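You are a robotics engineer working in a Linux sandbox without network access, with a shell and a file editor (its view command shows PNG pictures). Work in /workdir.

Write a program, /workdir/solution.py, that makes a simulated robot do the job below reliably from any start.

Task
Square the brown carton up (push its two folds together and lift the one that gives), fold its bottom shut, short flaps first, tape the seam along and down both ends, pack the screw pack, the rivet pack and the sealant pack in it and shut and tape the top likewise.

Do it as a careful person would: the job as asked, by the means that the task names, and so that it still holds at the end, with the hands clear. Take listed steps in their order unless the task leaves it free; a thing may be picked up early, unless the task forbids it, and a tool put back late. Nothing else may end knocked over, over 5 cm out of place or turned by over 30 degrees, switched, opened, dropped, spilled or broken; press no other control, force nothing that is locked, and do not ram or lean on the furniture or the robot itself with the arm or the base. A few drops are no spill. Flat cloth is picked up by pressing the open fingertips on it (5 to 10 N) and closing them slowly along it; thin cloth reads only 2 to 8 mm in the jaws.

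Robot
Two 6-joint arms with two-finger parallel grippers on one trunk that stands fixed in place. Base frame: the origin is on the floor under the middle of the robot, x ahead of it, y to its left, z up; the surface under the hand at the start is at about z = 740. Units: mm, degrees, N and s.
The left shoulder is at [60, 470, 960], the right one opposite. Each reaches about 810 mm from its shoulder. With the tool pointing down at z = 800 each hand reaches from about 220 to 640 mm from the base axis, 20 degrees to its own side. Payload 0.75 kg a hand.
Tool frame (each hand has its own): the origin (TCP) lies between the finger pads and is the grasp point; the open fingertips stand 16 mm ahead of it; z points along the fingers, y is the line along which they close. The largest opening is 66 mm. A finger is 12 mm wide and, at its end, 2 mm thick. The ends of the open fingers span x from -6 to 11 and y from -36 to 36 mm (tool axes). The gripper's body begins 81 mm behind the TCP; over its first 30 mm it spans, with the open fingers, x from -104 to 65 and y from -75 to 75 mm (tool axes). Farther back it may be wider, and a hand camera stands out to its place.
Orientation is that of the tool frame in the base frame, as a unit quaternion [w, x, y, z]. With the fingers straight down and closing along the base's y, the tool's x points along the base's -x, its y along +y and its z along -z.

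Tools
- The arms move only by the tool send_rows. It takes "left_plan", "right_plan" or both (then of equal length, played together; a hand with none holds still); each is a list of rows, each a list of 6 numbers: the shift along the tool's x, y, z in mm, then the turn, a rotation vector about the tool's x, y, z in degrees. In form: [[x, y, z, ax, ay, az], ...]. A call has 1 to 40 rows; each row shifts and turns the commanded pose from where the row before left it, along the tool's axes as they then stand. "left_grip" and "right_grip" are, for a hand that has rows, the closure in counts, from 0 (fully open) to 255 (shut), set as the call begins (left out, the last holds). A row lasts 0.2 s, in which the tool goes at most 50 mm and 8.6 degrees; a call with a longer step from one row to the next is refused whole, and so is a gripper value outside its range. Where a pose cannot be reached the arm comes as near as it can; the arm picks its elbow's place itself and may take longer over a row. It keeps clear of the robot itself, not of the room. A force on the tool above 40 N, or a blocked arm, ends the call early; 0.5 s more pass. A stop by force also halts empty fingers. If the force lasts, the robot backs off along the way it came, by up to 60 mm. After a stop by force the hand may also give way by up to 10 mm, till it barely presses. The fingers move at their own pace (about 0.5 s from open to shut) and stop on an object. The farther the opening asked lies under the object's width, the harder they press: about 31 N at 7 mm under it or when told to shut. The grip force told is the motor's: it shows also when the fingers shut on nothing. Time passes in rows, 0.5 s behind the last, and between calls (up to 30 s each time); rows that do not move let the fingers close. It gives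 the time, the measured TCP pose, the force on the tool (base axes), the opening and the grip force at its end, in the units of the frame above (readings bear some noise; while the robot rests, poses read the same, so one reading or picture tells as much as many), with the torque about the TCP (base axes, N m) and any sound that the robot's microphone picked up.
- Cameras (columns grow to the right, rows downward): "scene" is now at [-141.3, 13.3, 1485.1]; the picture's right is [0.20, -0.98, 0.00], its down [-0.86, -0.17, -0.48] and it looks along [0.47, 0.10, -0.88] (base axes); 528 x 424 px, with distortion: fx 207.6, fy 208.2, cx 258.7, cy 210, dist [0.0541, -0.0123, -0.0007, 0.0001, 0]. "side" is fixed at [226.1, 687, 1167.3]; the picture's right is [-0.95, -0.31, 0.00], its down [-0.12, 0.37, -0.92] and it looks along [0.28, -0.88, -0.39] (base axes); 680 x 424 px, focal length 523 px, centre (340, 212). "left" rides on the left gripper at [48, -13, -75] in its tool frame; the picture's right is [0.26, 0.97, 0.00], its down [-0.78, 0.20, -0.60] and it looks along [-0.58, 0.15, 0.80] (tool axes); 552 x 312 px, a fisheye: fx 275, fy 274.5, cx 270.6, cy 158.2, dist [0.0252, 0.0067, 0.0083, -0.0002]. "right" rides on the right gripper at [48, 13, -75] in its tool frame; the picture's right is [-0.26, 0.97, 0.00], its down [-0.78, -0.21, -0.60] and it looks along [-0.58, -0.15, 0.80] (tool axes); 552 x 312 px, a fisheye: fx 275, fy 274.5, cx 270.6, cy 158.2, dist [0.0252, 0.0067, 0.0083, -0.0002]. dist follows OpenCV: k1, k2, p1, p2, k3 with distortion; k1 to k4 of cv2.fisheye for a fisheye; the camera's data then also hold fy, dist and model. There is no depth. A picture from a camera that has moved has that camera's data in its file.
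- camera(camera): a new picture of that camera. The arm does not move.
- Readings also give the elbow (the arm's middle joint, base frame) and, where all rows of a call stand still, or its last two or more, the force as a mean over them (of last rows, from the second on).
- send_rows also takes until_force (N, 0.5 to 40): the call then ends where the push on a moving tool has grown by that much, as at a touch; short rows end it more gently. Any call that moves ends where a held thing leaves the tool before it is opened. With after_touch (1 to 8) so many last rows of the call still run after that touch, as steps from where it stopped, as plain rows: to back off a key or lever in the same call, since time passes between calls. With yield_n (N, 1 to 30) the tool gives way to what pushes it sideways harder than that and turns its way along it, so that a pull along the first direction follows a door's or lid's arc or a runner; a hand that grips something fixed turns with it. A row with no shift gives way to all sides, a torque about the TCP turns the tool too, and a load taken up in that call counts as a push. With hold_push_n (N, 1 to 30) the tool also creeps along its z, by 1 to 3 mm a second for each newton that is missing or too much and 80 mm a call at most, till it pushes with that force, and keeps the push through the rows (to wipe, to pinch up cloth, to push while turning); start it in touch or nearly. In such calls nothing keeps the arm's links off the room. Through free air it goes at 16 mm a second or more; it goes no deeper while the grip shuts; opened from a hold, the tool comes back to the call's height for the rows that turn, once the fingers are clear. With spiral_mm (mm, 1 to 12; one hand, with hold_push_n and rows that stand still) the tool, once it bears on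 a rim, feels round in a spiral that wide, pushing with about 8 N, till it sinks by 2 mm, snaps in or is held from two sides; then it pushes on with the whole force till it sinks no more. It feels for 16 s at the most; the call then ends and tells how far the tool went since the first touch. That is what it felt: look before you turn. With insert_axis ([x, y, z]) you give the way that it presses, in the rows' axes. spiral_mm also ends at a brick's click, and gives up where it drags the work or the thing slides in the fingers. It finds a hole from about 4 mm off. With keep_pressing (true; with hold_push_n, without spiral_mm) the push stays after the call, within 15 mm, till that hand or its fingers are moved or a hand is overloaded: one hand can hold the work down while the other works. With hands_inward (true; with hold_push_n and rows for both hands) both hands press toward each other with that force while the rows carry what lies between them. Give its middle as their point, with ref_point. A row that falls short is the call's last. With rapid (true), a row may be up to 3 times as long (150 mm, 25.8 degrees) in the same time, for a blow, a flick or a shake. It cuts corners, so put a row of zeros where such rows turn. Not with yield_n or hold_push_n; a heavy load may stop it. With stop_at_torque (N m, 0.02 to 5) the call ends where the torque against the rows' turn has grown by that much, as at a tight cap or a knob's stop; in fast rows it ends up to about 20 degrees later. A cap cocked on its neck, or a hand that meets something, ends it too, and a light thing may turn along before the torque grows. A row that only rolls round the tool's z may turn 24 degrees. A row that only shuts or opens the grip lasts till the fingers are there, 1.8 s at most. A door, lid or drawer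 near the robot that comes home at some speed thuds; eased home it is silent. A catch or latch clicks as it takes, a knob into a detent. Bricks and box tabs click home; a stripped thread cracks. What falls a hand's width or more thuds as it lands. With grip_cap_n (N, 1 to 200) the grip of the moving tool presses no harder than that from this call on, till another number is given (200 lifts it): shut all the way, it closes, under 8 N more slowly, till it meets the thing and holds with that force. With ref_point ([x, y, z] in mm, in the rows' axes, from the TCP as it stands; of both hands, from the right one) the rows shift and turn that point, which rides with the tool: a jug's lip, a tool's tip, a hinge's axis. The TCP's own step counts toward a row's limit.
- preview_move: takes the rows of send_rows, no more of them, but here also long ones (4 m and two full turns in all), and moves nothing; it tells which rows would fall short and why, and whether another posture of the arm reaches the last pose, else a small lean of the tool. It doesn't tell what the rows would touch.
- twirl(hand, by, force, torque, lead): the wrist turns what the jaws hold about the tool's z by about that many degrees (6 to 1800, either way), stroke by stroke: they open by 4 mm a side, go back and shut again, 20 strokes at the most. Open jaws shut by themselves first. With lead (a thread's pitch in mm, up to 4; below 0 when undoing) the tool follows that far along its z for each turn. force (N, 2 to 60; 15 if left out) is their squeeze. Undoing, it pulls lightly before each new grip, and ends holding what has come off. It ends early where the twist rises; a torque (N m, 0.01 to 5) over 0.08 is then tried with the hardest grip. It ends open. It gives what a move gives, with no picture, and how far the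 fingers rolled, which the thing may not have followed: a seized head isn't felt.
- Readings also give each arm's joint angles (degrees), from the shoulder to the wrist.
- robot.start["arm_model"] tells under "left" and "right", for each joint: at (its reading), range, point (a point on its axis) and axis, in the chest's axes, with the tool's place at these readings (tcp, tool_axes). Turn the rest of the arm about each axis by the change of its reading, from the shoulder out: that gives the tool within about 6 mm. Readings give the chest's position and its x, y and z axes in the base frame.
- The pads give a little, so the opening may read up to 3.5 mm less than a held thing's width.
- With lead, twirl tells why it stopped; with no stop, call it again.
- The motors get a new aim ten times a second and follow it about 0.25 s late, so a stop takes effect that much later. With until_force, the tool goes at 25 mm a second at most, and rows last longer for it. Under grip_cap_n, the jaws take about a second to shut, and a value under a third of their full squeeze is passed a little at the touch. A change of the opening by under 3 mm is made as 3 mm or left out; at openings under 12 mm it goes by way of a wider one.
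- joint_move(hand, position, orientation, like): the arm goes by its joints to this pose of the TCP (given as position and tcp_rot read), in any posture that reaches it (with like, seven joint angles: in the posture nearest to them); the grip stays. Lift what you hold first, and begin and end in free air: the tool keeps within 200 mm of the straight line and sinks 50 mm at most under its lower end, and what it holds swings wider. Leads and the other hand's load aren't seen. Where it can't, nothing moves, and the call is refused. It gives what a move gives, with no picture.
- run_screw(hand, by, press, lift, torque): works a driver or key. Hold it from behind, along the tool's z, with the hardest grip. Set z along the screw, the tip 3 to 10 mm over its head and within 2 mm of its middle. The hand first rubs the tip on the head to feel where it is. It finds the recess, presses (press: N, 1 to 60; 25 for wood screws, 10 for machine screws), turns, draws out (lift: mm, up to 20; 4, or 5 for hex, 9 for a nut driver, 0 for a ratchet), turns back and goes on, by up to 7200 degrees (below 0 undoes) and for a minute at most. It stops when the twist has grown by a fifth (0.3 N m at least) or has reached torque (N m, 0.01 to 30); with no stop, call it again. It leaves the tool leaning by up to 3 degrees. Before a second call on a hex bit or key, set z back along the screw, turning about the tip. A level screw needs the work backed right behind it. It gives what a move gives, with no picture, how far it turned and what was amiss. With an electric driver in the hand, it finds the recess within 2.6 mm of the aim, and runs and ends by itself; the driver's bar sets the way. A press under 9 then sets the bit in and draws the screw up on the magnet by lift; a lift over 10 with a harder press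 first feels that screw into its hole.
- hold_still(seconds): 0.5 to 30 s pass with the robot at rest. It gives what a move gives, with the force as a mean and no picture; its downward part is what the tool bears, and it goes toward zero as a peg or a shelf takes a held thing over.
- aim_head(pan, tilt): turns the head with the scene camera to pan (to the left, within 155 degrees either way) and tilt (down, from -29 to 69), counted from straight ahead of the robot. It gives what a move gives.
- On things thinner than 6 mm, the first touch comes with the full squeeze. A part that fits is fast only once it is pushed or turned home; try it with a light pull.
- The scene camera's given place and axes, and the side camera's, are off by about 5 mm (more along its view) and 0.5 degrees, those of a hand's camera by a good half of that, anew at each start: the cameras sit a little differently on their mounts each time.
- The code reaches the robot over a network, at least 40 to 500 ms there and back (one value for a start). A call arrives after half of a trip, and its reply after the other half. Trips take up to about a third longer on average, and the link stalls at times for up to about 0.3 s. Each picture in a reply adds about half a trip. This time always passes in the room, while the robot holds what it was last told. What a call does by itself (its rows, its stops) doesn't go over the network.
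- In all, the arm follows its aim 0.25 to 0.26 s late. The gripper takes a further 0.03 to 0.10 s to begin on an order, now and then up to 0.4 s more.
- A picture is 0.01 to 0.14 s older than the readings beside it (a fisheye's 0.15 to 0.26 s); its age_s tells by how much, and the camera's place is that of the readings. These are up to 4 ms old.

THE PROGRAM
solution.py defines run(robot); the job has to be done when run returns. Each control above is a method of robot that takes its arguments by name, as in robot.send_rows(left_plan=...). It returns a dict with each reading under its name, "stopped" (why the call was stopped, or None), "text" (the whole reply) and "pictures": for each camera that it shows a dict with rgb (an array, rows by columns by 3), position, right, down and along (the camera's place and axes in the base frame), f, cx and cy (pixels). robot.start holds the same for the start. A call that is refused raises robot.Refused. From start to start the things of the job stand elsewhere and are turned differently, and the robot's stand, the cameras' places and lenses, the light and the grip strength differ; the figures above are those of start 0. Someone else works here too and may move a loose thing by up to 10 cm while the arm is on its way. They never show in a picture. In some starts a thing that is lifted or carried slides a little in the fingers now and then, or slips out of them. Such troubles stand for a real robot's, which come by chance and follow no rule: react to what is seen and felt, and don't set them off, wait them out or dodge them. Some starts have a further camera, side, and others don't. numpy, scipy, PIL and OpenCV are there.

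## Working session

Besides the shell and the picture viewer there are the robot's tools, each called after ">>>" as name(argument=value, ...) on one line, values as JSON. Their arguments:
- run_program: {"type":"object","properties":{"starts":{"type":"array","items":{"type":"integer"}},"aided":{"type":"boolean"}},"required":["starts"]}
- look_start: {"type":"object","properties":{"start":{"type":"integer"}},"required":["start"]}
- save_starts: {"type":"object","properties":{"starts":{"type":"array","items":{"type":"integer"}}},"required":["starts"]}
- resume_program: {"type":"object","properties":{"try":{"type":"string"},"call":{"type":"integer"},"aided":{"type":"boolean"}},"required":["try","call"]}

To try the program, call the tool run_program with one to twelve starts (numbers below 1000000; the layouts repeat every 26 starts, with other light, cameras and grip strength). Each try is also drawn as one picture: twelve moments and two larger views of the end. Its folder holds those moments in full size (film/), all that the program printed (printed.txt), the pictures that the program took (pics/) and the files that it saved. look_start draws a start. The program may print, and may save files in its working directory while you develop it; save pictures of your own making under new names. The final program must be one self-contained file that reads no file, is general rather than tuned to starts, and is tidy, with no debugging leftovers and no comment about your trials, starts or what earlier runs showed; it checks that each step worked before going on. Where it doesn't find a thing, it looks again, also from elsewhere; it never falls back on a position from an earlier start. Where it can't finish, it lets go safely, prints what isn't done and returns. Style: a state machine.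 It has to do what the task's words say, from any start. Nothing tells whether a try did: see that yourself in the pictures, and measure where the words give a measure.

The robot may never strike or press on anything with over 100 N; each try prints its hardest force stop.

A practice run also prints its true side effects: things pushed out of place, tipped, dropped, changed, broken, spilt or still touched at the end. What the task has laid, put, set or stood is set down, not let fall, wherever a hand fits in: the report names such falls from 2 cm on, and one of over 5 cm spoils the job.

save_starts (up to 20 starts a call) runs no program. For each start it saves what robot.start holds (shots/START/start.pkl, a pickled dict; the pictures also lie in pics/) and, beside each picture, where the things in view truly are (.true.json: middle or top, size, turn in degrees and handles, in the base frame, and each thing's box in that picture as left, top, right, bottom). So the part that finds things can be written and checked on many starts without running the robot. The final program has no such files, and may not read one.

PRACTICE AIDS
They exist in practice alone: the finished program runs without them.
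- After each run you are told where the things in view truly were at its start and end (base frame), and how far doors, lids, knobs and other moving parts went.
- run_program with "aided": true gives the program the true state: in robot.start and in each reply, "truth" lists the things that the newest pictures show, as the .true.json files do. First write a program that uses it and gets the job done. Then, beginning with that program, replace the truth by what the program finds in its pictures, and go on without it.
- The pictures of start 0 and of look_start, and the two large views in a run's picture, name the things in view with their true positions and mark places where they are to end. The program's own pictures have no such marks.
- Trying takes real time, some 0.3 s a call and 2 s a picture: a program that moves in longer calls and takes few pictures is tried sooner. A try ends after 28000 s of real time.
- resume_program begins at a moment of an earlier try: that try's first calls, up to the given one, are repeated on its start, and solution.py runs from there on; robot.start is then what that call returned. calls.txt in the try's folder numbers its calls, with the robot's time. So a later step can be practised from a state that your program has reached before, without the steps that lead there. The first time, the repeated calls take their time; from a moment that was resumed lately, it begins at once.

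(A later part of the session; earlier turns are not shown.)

```bash
cd /workdir && ls && cat src/ORDER && wc -l src/*.py exp/*.py
```

```text
dry.py
exp
last.sh
mont.py
pics
runs
shots
solution.py
src
start0
summ.py
v
base arms view shapes calib flaps job
  145 src/arms.py
  138 src/base.py
  178 src/calib.py
   92 src/flaps.py
   59 src/job.py
   96 src/shapes.py
   66 src/view.py
  142 exp/arms_old.py
   59 exp/calfit.py
   32 exp/calmodel.py
   29 exp/calmodel2.py
   25 exp/carry1.py
   80 exp/dev.py
   17 exp/fing.py
   22 exp/flip1.py
   21 exp/fold1.py
   22 exp/fold2.py
   29 exp/fold3.py
   26 exp/fold4.py
   37 exp/fold5.py
   89 exp/geo.py
   10 exp/gunlib.py
   94 exp/lib.py
   16 exp/rect.py
   17 exp/standup.py
   13 exp/stiff.py
   11 exp/stiff2.py
   22 exp/t_cal.py
   38 exp/tape1.py
   18 exp/tape2.py
 1643 total
```

```bash
cd /workdir && cat src/base.py src/arms.py
```

```text
import functools
import itertools

import numpy as np
import cv2
from scipy.optimize import least_squares
from scipy.spatial.transform import Rotation

X, Y, Z = np.eye(3)
HANDS = ("left", "right")


def vec(*a):
    return np.array(a, float)


def unit(v):
    v = np.asarray(v, float)
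    return v / np.linalg.norm(v)


def turn(axis, degrees):
    x, y, z = unit(axis)
    K = np.array([[0, -z, y], [z, 0, -x], [-y, x, 0]])
    return np.eye(3) + sind(degrees) * K + (1 - cosd(degrees)) * (K @ K)


def rotvec(R):
    return np.degrees(Rotation.from_matrix(R).as_rotvec())


def from_rotvec(w):
    return Rotation.from_rotvec(np.radians(w)).as_matrix()


def wrap(a, period=360.0):
    return (a + period / 2) % period - period / 2


def sind(a):
    return np.sin(np.radians(a))


def cosd(a):
    return np.cos(np.radians(a))


def heading(v):
    return np.degrees(np.arctan2(v[1], v[0]))


def axes(z, x=None, y=None):
    """Orientation with the given z axis and its x (or y) axis as near as can be to the one given."""
    z = unit(z)
    y = unit(np.cross(z, x)) if y is None else unit(np.asarray(y) - z * (z @ np.asarray(y)))
    return np.column_stack([np.cross(y, z), y, z])


class Pose:
    wrench = np.zeros(6)

    def __init__(self, p=(0, 0, 0), R=None):
        self.p = np.array(p, float)
        self.R = np.eye(3) if R is None else np.array(R, float)

    def __matmul__(self, other):
        if isinstance(other, Pose):
            return Pose(self.p + self.R @ other.p, self.R @ other.R)
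        return np.asarray(other, float) @ self.R.T + self.p

    def __add__(self, shift):
        return Pose(self.p + shift, self.R)

    def inv(self):
        return Pose(-self.R.T @ self.p, self.R.T)

    def toward(self, other, share):
        return Pose(self.p + share * (other.p - self.p), self.R @ from_rotvec(share * rotvec(self.R.T @ other.R)))

    def about(self, point, axis, degrees):
        T = turn(axis, degrees)
        return Pose(point + T @ (self.p - point), T @ self.R)

    def back(self, mm):
        return Pose(self.p - mm * self.R[:, 2], self.R)

    def pushing(self, force, point=None):
        """The same pose, with the tool exerting a further force there (at a point; by default at the TCP)."""
        pose, lever = Pose(self.p, self.R), (np.zeros(3) if point is None else point - self.p) / 1000
        pose.wrench = self.wrench + np.r_[force, np.cross(lever, force)]
        return pose


# ---------------------------------------------------------------- arm geometry

UPPER_ARM, UPPER_BEND, FOREARM, WRIST_TO_TCP = 305.9, 11.31, 300.0, 199.8
JOINT_LOW = vec(-175, -104, 2, -175, -105, -175)
JOINT_HIGH = vec(175, 70, 178, 175, 126, 175)
SHOULDER = {"left": vec(60, 470, 960), "right": vec(60, -470, 960)}
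MIRROR = {"left": vec(-1, 1, 1, -1, 1, -1), "right": np.ones(6)}


def arm_points(hand, q):
    """Elbow, wrist and tool pose for six joint angles."""
    q = q * MIRROR[hand]
    R = turn(Z, q[0]) @ turn(Y, q[1])
    elbow = SHOULDER[hand] + R @ turn(Y, UPPER_BEND) @ Z * UPPER_ARM
    R = R @ turn(Y, q[2])
    wrist = elbow + R[:, 2] * FOREARM
    R = R @ turn(Z, q[3]) @ turn(Y, q[4]) @ turn(Z, q[5])
    return elbow, wrist, Pose(wrist + R[:, 2] * WRIST_TO_TCP, R)


def joint_torques(hand, q, wrench):
    """Joint torques (N m) with which the tool exerts a force and a moment about its TCP."""
    elbow, wrist, tool = arm_points(hand, q)
    side, forearm = turn(Z, q[0] * MIRROR[hand][0]) @ Y, unit(wrist - elbow)
    lines = np.array([Z, side, side, forearm, turn(forearm, q[3] * MIRROR[hand][3]) @ side, tool.R[:, 2]])
    levers = (tool.p - np.array([SHOULDER[hand], SHOULDER[hand], elbow, wrist, wrist, wrist])) / 1000
    return MIRROR[hand] * (lines * (np.cross(levers, wrench[:3]) + wrench[3:])).sum(1)


def postures(hand, pose):
    """Both wrist postures that put the tool at a pose; none if it is out of reach."""
    w = pose.p - pose.R[:, 2] * WRIST_TO_TCP - SHOULDER[hand]
    d = np.linalg.norm(w)
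    if not 40 < d < UPPER_ARM + FOREARM:
        return []
    q1 = heading(w)
    at_shoulder = np.degrees(np.arccos((UPPER_ARM ** 2 + d * d - FOREARM ** 2) / (2 * UPPER_ARM * d)))
    at_elbow = np.degrees(np.arccos((d * d - UPPER_ARM ** 2 - FOREARM ** 2) / (2 * UPPER_ARM * FOREARM)))
    q2 = np.degrees(np.arctan2(np.hypot(w[0], w[1]), w[2])) - at_shoulder - UPPER_BEND
    q3 = at_elbow + UPPER_BEND
    M = (turn(Z, q1) @ turn(Y, q2 + q3)).T @ pose.R
    q5 = np.degrees(np.arccos(np.clip(M[2, 2], -1, 1)))
    q4, q6 = heading(M[:, 2]), heading((-M[2, 0], M[2, 1]))
    return [vec(q1, q2, q3, q4, q5, q6) * MIRROR[hand],
            vec(q1, q2, q3, wrap(q4 + 180), -q5, wrap(q6 + 180)) * MIRROR[hand]]
# ---------------------------------------------------------------- moving the arms

OPEN, SHUT = 66.0, 0.0
PARK = vec(0, -15, 85, 0, 95, 0)
FINGERTIP = vec(3, 0, 16)
STIFFNESS = vec(1.4, 4.2, 3.5, 1.15, 2.6, 0.5)      # N m for each degree that a joint gives way
FRICTION = vec(0.25, 0.9, 0.55, 0.25, 0.3, 0.5)     # degrees by which a joint trails its command
MOST_TRIM = vec(4, 2, 2, 3, 2, 3)


class Trouble(Exception):
    """A step cannot be done as planned."""


def tip_at(point, R):
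    """Tool pose that puts the middle between the fingertips at a point."""
    return Pose(np.asarray(point, float) - R @ FINGERTIP, R)


class Arms:
    """Moves the tools to true poses: the joints' zero errors, friction and give are made up for in the commands."""

    def __init__(self, robot):
        self.robot = robot
        self.zero, self.give, self.drift = ({h: np.zeros(6) for h in HANDS} for _ in range(3))
        self.friction = {h: FRICTION for h in HANDS}
        self.read(robot.start)
        self.command, self.goal, self.unsettled = dict(self.reading), {h: self.joints(h) for h in HANDS}, set(HANDS)

    def read(self, reply):
        self.reading = {h: Pose(reply[h + "_position"], Rotation.from_quat(np.roll(reply[h + "_tcp_rot"], -1)).as_matrix())
                        for h in HANDS}
        self.angles = {h: np.delete(np.array(reply[h + "_joint angles"], float), 2) for h in HANDS}
        self.force = {h: np.array(reply[h + "_contact_force"], float) for h in HANDS}
        self.width = {h: reply[h + "_gripper_width"] for h in HANDS}
        self.heard = " ".join(line for line in reply.get("text", "").splitlines() if "heard" in line)

    def joints(self, hand):
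        """The true joint angles."""
        q = self.angles[hand]
        options = postures(hand, self.reading[hand]) or [q]
        return min((q + wrap(o - q) for o in options), key=lambda o: np.abs(o - q).sum()) + self.zero[hand]

    def at(self, hand):
        return arm_points(hand, self.joints(hand))[2]

    def aim(self, hand):
        return arm_points(hand, self.goal[hand])[2]

    def solve(self, hand, pose, near, margin=2.0):
        """The joint angles within their ranges that reach a pose and are nearest to `near`; None if there are none."""
        options = [wrap(q - self.zero[hand]) for q in postures(hand, pose)]
        options = [q + self.zero[hand] for q in options if (q > JOINT_LOW + margin).all() and (q < JOINT_HIGH - margin).all()]
        return min(options, key=lambda q: np.abs(q - near).sum(), default=None)

    def leg(self, now, goals, step, swing):
        """Joint angles, row by row, that take the hands to their next waypoints together.

        A pose is approached along a straight line, a set of joint angles by turning the joints evenly."""
        count = 1
        while True:
            rows, worst = {}, 0.0
            for h, goal in goals.items():
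                rows[h], q = [], now[h]
                begin = before = arm_points(h, q)[2]
                for share in np.arange(1, count + 1) / count:
                    if isinstance(goal, Pose):
                        pose = begin.toward(goal, share)
                        after = self.solve(h, pose, q)
                        if after is None or count > 60 and np.abs(after - q).max() > 60:
                            raise Trouble(f"the {h} hand cannot get to {goal.p.round()}")
                    else:
                        after = now[h] + share * (goal - now[h])
                        pose = arm_points(h, after)[2]
                    worst = max(worst, np.linalg.norm(pose.p - before.p) / step, np.abs(after - q).max() / 15,
                                np.linalg.norm(rotvec(before.R.T @ pose.R)) / swing)
                    rows[h].append(after)
                    q, before = after, pose
            if worst <= 1.02:
                return rows
            count = int(np.ceil(count * worst))

    def plan(self, paths, step, swing, trim):
        """The poses to command, row by row, for the hands' waypoints; and the goal, give and drift at their end."""
        now, give, drift = ({h: state[h] for h in paths} for state in (self.goal, self.give, self.drift))
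        lines = {h: [self.command[h]] for h in paths}
        for k in range(max(map(len, paths.values()), default=0)):
            goals = {h: path[min(k, len(path) - 1)] for h, path in paths.items()}
            for h, rows in self.leg(now, goals, step, swing).items():
                wanted = joint_torques(h, rows[-1], getattr(goals[h], "wrench", Pose.wrench)) / STIFFNESS + trim.get(h, 0)
                for share, q in zip(np.arange(1, len(rows) + 1) / len(rows), rows):
                    now[h], drift[h] = q, np.clip(drift[h] + (q - now[h]), -1, 1)
                    q = q + give[h] + share * (wanted - give[h]) + drift[h] * self.friction[h] - self.zero[h]
                    q[2] = max(q[2], UPPER_BEND + 6)
                    lines[h].append(arm_points(h, np.clip(q, JOINT_LOW + 0.5, JOINT_HIGH - 0.5))[2])
                give[h] = wanted
        return lines, (now, give, drift)

    def move(self, step=35.0, swing=7.0, grip=None, wait=0, options=None, trim=None, **paths):
        """Sends the hands along their waypoints; `grip` gives openings in mm. False if the move was cut short."""
        lines, ends = self.plan({h: p if isinstance(p, list) else [p] for h, p in paths.items()}, step, swing, trim or {})
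        rows = {h: [] for h in {*paths, *(grip or {})}}
        for k in range(max(map(len, lines.values()), default=1) - 1):
            steps = {h: lines[h][k].inv() @ lines[h][k + 1] if h in lines else Pose() for h in rows}
            count = 1 + int(max(max(np.linalg.norm(s.p) / min(2 * step + 5, 49), np.linalg.norm(rotvec(s.R)) / 8.5) for s in steps.values()))
            for h, whole in steps.items():
                parts = [Pose().toward(whole, i / count).inv() @ Pose().toward(whole, (i + 1) / count) for i in range(count)]
                rows[h] += [[*part.p.tolist(), *rotvec(part.R).tolist()] for part in parts]
        rows = {h: r + [[0.0] * 6] * max(wait, not r) for h, r in rows.items()}
        arguments = {**(options or {}), **{h + "_grip": int(round(255 * (1 - w / OPEN))) for h, w in (grip or {}).items()}}
        heard = ""
        for first in range(0, max(map(len, rows.values())), 40):
            reply = self.robot.send_rows(**arguments, **{h + "_plan": r[first:first + 40] for h, r in rows.items()})
            self.read(reply)
            self.heard = heard = heard + self.heard
            if reply["stopped"] or "out of reach" in reply["text"]:
                for h in HANDS:
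                    if h in rows or h in str(reply["stopped"]):
                        self.command[h], self.goal[h], self.give[h] = self.reading[h], self.joints(h), np.zeros(6)
                self.unsettled = set(HANDS)
                return False
        for state, end in zip((self.goal, self.give, self.drift, self.command), (*ends, {h: line[-1] for h, line in lines.items()})):
            state.update(end)
        return True

    def steer(self, **paths):
        """Takes the hands through close waypoints, one call each: by what they have fallen short is added to the next command."""
        trim = {h: np.zeros(6) for h in paths}
        for k in range(max(map(len, paths.values()))):
            trim = {h: np.clip(t + self.goal[h] - self.joints(h), -MOST_TRIM, MOST_TRIM) for h, t in trim.items()}
            if not self.move(step=12, swing=5, trim=trim, **{h: path[min(k, len(path) - 1)] for h, path in paths.items()}):
                return False
        return True

    def settle(self, *hands):
        """In free air: comes up to the present aim from both sides, to learn the friction and what a stop has left in the command."""
        aims, errors = {h: self.goal[h] for h in hands if h in self.unsettled}, []
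        for side in (1, -1) if aims else ():
            self.move(step=20, swing=4, **{h: [q + side * vec(2, -3, 3, 3, 3, 3), q] for h, q in aims.items()})
            errors.append({h: self.joints(h) - q for h, q in aims.items()})
        for h, q in aims.items():
            commanded = q + self.drift[h] * self.friction[h] - self.zero[h]
            self.command[h] = arm_points(h, commanded + (errors[0][h] + errors[1][h]) / 2)[2]
            self.friction[h] = np.clip(self.friction[h] + 0.35 * self.drift[h] * (errors[0][h] - errors[1][h]), 0, 2 * FRICTION)
            self.unsettled.discard(h)
```

```bash
cd /workdir && cat src/shapes.py src/flaps.py src/job.py
```

```text
# ---------------------------------------------------------------- shapes of things

BENCH = 740.0
BOARD, FLAP = 3.6, 86.0
END, SIDE, RIM = 121.8, 86.8, 46.8      # from the carton's middle to its end walls, long walls and short flaps' creases
LEFT, RIGHT, NEAR, FAR = range(4)
PACKS = {"screw pack": vec(50, 26, 20), "rivet pack": vec(35, 24, 18), "sealant pack": vec(67.5, 20, 17)}
CORNERS = np.array(list(itertools.product((-1, 1), repeat=3)), float)


def on_bench(x, y, yaw):
    return Pose((x, y, BENCH), turn(Z, yaw))


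def yaw_of(pose):
    return heading(pose.R[:, 0])


class Block:
    """A box, given by the pose of its middle and its half sizes."""

    def __init__(self, pose, half):
        self.pose, self.half = pose, np.asarray(half, float)

    def corners(self):
        return self.pose @ (CORNERS * self.half)

    def footprint(self):
        """Points all over its middle plane."""
        x, y = np.meshgrid(*(np.linspace(-h, h, 2 + int(h / 10)) for h in self.half[:2]))
        return self.pose @ np.stack([x.ravel(), y.ravel(), 0 * x.ravel()], 1)

    def distance(self, points):
        d = np.abs((points - self.pose.p) @ self.pose.R) - self.half
        return (np.linalg.norm(np.maximum(d, 0), axis=-1) + np.minimum(d.max(-1), 0)).min()


def clearance(points, blocks):
    return min((block.distance(points) for block in blocks), default=np.inf)


def pack_block(name, pose):
    return Block(pose + PACKS[name][2] * Z, PACKS[name])


def flat_block(pose):
    return Block(pose @ Pose((86, 0, 10)), (208, 137, 10))


def gun_blocks(pose):
    return [Block(pose @ Pose(middle), half) for middle, half in
            (((37, 9, 0), (50, 52, 29)), ((-85, -18, 0), (70, 12, 29)), ((115, -35, 0), (40, 30, 29)))]


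@functools.cache
def hand_points(opening):
    """Points on the surface of a gripper, in its tool frame."""
    g = opening / 2
    parts = [[(16, -2, 10, s * g, s * (g + 2)), (-21, -14, 17, s * (g + 4), s * (g + 16)), (-72, -24, 26, s * (g + 8), s * (g + 36))]
             for s in (-1, 1)]
    parts += [[(-77, -30, 30, -62, 62), (-98, -32, 32, -62, 62)], [(-70, 36, 62, -24, 24), (-95, 36, 65, -24, 24)],
              [(-96, -104, -65, -21, 21), (-136, -110, -36, -21, 21)], [(-98, -36, 22, -25, 25), (-160, -28, 28, -28, 28), (-220, -28, 28, -28, 28)]]
    slices = [np.add(a, f * np.subtract(b, a)) for part in parts for a, b in zip(part, part[1:]) for f in np.linspace(0, 1, 4)]
    return np.array([(x, y, z) for z, x0, x1, y0, y1 in slices for x in np.linspace(x0, x1, 3) for y in np.linspace(y0, y1, 2 + int(abs(y1 - y0) / 40))])


class Carton:
    """The opened carton. Its frame lies amid the walls: x along the long ones, y across them, z toward the `upper` flaps.

    `corner` is the angle between the near and the left wall. Flaps are listed left, right, near, far; 90 is shut."""

    def __init__(self, place, lying=0, corner=90.0, upper=(0, 0, 0, 0), lower=0.0):
        self.place, self.lying, self.corner, self.upper, self.lower = place, lying, corner, np.array(upper, float), lower

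    def but(self, **changes):
        return Carton(**{**vars(self), **changes})

    def pose(self):
        if self.lying:
            return self.place @ Pose((0, 0, BOARD + (SIDE - BOARD / 2) * sind(self.corner)), turn(X, 90))
        return self.place + (RIM + BOARD + max(FLAP * cosd(self.lower), BOARD / 2)) * Z

    def top(self):
        return self.pose() + RIM * Z

    def panels(self):
        """The four walls, each followed by its upper and its lower flap."""
        pose, across, panels = self.pose(), vec(cosd(self.corner), sind(self.corner), 0), []
        for k, (middle, along) in enumerate(((-120 * X, across), (120 * X, -across), (-85 * across, -X), (85 * across, X))):
            out, length, crease = np.cross(Z, along), (85, 120)[k // 2], RIM + BOARD * (k // 2)
            wall = pose @ Pose(middle + out * BOARD / 2, np.column_stack([along, out, Z]))
            panels.append(Block(wall, (length + BOARD / 2, BOARD / 2, crease)))
            for s, angle in ((1, self.upper[k]), (-1, self.lower)):
                flap = wall @ Pose((0, 0, s * crease), turn(X, s * angle)) @ Pose((0, 0, s * FLAP / 2))
                panels.append(Block(flap, (length - 3, BOARD / 2, FLAP / 2)))
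        return panels
# ---------------------------------------------------------------- tool poses
# Frames of the carton have x along the seam to the right, y away from the robot and z up; `top` lies amid its upper opening.
# The left hand works the left short flap and the near long one, the right hand the other two.

OWN_SIDE = {"left": -1, "right": 1}
ROLLER, ROLLER_RADIUS = vec(141.5, -51, 0), 12.5      # these points are in the tape gun's frame
GUN_HANDLE, GUN_BALANCE, GUN_WEIGHT = vec(-43, -17.9, -2), vec(20, 0, 0), 4.5
PAD_TWIST = 12.0                                      # degrees that the gun turns between the pads for each N m


def slanted(hand, tilt):
    """A tool that points down and leans out over its own end of the carton."""
    s = OWN_SIDE[hand]
    return axes((-s * sind(tilt), 0, -cosd(tilt)), x=s * X)


def touching(frame, point, R, force=(0, 0, 0)):
    """Tool pose with the fingertips exerting a force at a point, all given in a frame."""
    return (frame @ tip_at(point, R)).pushing(frame.R @ force, frame @ point)


def on_flat(point, force=(0, 0, 0)):
    """The right hand's fingertips on a point of the flat carton, the tool leaning toward its shoulder."""
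    out = (point - SHOULDER["right"]) * (1, 1, 0)
    tilt = np.interp(np.linalg.norm(out), (480, 720), (5, 45))
    return touching(Pose(), point, axes(sind(tilt) * unit(out) - cosd(tilt) * Z, x=-out), force)


def on_left_fold(flat, gap=0.0, height=0.0, tilt=19, force=(0, 0, 0)):
    return touching(flat, vec(-END - gap, 0, 2.5 + height), slanted("left", tilt), force)


def on_right_fold(flat, corner, tilt, force=0.0, gap=0.0):
    """The sides of the right hand's fingers bear on the fold that rises, pushing along the carton's diagonal."""
    fold, R = vec(END, 0, 4) + (167 + gap) * vec(cosd(corner), 0, sind(corner)), slanted("right", tilt)
    contact = vec(np.interp(corner, (20, 60), (-5, -7)), 0, np.interp(corner, (20, 60), (9, 0)))
    return (flat @ Pose(fold - R @ contact, R)).pushing(-force * flat.R @ vec(cosd(corner / 2), 0, sind(corner / 2)))


def pinching(carton):
    """The right hand holds the far upper flap from above."""
    return carton.pose() @ Pose((85 * cosd(carton.corner) + 25, 85 * sind(carton.corner) + BOARD / 2, RIM + 36), slanted("right", 10))


def on_short_flap(top, hand, angle, y=0.0, tilt=None, gap=4.0, force=0.0):
    s = OWN_SIDE[hand]
    along, inward = vec(-s * sind(angle), 0, cosd(angle)), vec(-s * cosd(angle), 0, -sind(angle))
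    point = vec(s * END, y, 0) + np.interp(angle, (30, 80), (70, 55)) * along - gap * inward
    return touching(top, point, slanted(hand, tilt or 48 - angle / 6), force * inward)


def on_long_flap(top, hand, angle, spread=0.0, gap=6.0, force=0.0):
    """With the fingers spread, only the outer one bears on the flap."""
    s = OWN_SIDE[hand]
    along, inward = vec(0, -s * sind(angle), cosd(angle)), vec(0, -s * cosd(angle), -sind(angle))
    point = vec(s * 80, s * (SIDE - spread / 2), BOARD) + np.interp(angle, (20, 80), (66, 54)) * along - gap * inward
    return touching(top, point, slanted(hand, 35), force * inward)


def forking(top, hand, angle, force=0.0):
    """The jaws lie on both faces of the long flap, and the inner finger bears on the short flap."""
    s = OWN_SIDE[hand]
    point = vec(s * (END - 50 * sind(angle)), s * SIDE, 7 + 50 * cosd(angle))
    return touching(top, point, slanted(hand, 48), -force * Z)


def on_far_corner(top, height=0.0, force=0.0):
    """The left hand lies low behind the seam and holds the shut carton down."""
    return touching(top, vec(-95, 58, 12.4 + height), turn(Z, -34) @ slanted("left", 70), -force * Z)


def on_end_wall(place, hand, y, z, roll, gap=0.0, force=0.0):
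    s = OWN_SIDE[hand]
    R = turn(Y, -5 * s) @ turn(X, roll) @ axes(-s * X, x=-Z)
    return touching(place, vec(s * (END + 3 + gap), y, z), R, -s * force * X)


def holding_gun(gun, droop=0.0):
    return gun @ Pose(GUN_HANDLE, axes((sind(droop), 0, -cosd(droop)), x=X)).back(9)


def carrying_gun(gun, droop=0.0):
    return holding_gun(gun, droop).pushing(GUN_WEIGHT * Z, gun @ GUN_BALANCE)


def rolling(top, x, z, lean, push=(0, 0)):
    """The gun's roller lies across the seam at x, z over the shut flaps and pushes along x and z; its handle leans to the left."""
    R, roller = top.R @ axes(-Y, x=(sind(lean), 0, -cosd(lean))), top @ (x, 0, z + 1.5 * BOARD)
    gun, force = Pose(roller - R @ ROLLER, R), top.R @ (push[0], 0, push[1])
    handle, balance = gun @ GUN_HANDLE, gun @ GUN_BALANCE
    torque = (np.cross(roller - handle, force) + np.cross(balance - handle, GUN_WEIGHT * Z)) @ R[:, 2] / 1000
    return holding_gun(gun).about(handle, R[:, 2], PAD_TWIST * torque).pushing(GUN_WEIGHT * Z, balance).pushing(force, roller)
# ---------------------------------------------------------------- the job

def in_clear_view(pixels):
    """Which pixels of a hand camera's picture lie beside the fingers."""
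    u, v = pixels[..., 0], pixels[..., 1]
    return (np.abs(u - 275) < 265) & (v > 8) & (v < 304) & ((v < 80) | (np.abs(u - 272) < 60 + 0.2 * v))


class Job:
    def __init__(self, robot):
        self.robot = robot
        self.arms = Arms(robot)
        self.mount, self.scene_error = dict(MOUNT), np.zeros(6)
        self.flat = None

    def look(self, camera):
        view = View(self.robot.camera(camera=camera)["pictures"][camera])
        view.pose = nudge(view.pose, self.scene_error) if camera == "scene" else self.arms.at(camera) @ self.mount[camera]
        return view

    def park(self, *hands):
        self.arms.move(step=42, **{h: PARK for h in hands})
        self.arms.settle(*hands)

    def survey(self):
        self.robot.aim_head(pan=-20, tilt=50)
        self.park(*HANDS)
        self.flat = search_flat(self.look("scene"))
        return self.calibrate

    def viewpoints(self, hand):
        """Joint angles from which a hand's camera sees the flat carton, each as unlike the ones before as can be."""
        view, middle = View(self.robot.start["pictures"][hand]), self.flat @ FLAT_MIDDLE
        found, random = [], np.random.default_rng(0)
        for *eye, roll, nod in random.uniform((220, -560, 1020, 0, 4), (520, 160, 1180, 360, 18), (1500, 5)):
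            tool = Pose(eye, axes(middle - eye, x=turn(Z, roll) @ X)) @ MOUNT[hand].inv()
            tool = tool.about(vec(*eye), tool.R[:, 1], -nod)
            q = self.arms.solve(hand, tool, PARK, margin=12)
            if q is None or q[4] < 25 or abs(q[3]) > 70 or abs(q[5]) > 120 or tool.p[0] > 520:
                continue
            view.pose = tool @ MOUNT[hand]
            seen = in_clear_view(view.project(self.flat @ FLAT_TOP.points)).mean()
            found.append((np.linalg.norm(middle - eye) / 600 - seen, q))
        found, chosen = [q for _, q in sorted(found, key=lambda f: f[0])[:60]], []
        while found and len(chosen) < 9:
            chosen.append(max(found, key=lambda q: min((np.abs((q - c) * (2, 1, 1, 1, 1, 0.5)).sum() for c in chosen), default=0)))
        return sorted(chosen[:6], key=lambda q: q[5]) + chosen[6:]

    def calibrate(self):
        fit = Calibration(self.look("scene"), self.flat)
        for hand in HANDS:
            for q in self.viewpoints(hand):
                self.arms.move(step=45, **{hand: q})
                fit.add(hand, self.arms.joints(hand), self.look(hand))
                if sum(shot[0] == hand for shot in fit.shots) == 6:
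                    break
            self.park(hand)
        log(np.array(fit.solve()), fit.zero, fit.flat.p)
        self.arms.zero, self.mount, self.scene_error, self.flat = fit.zero, fit.mount, fit.scene_error, fit.flat
```

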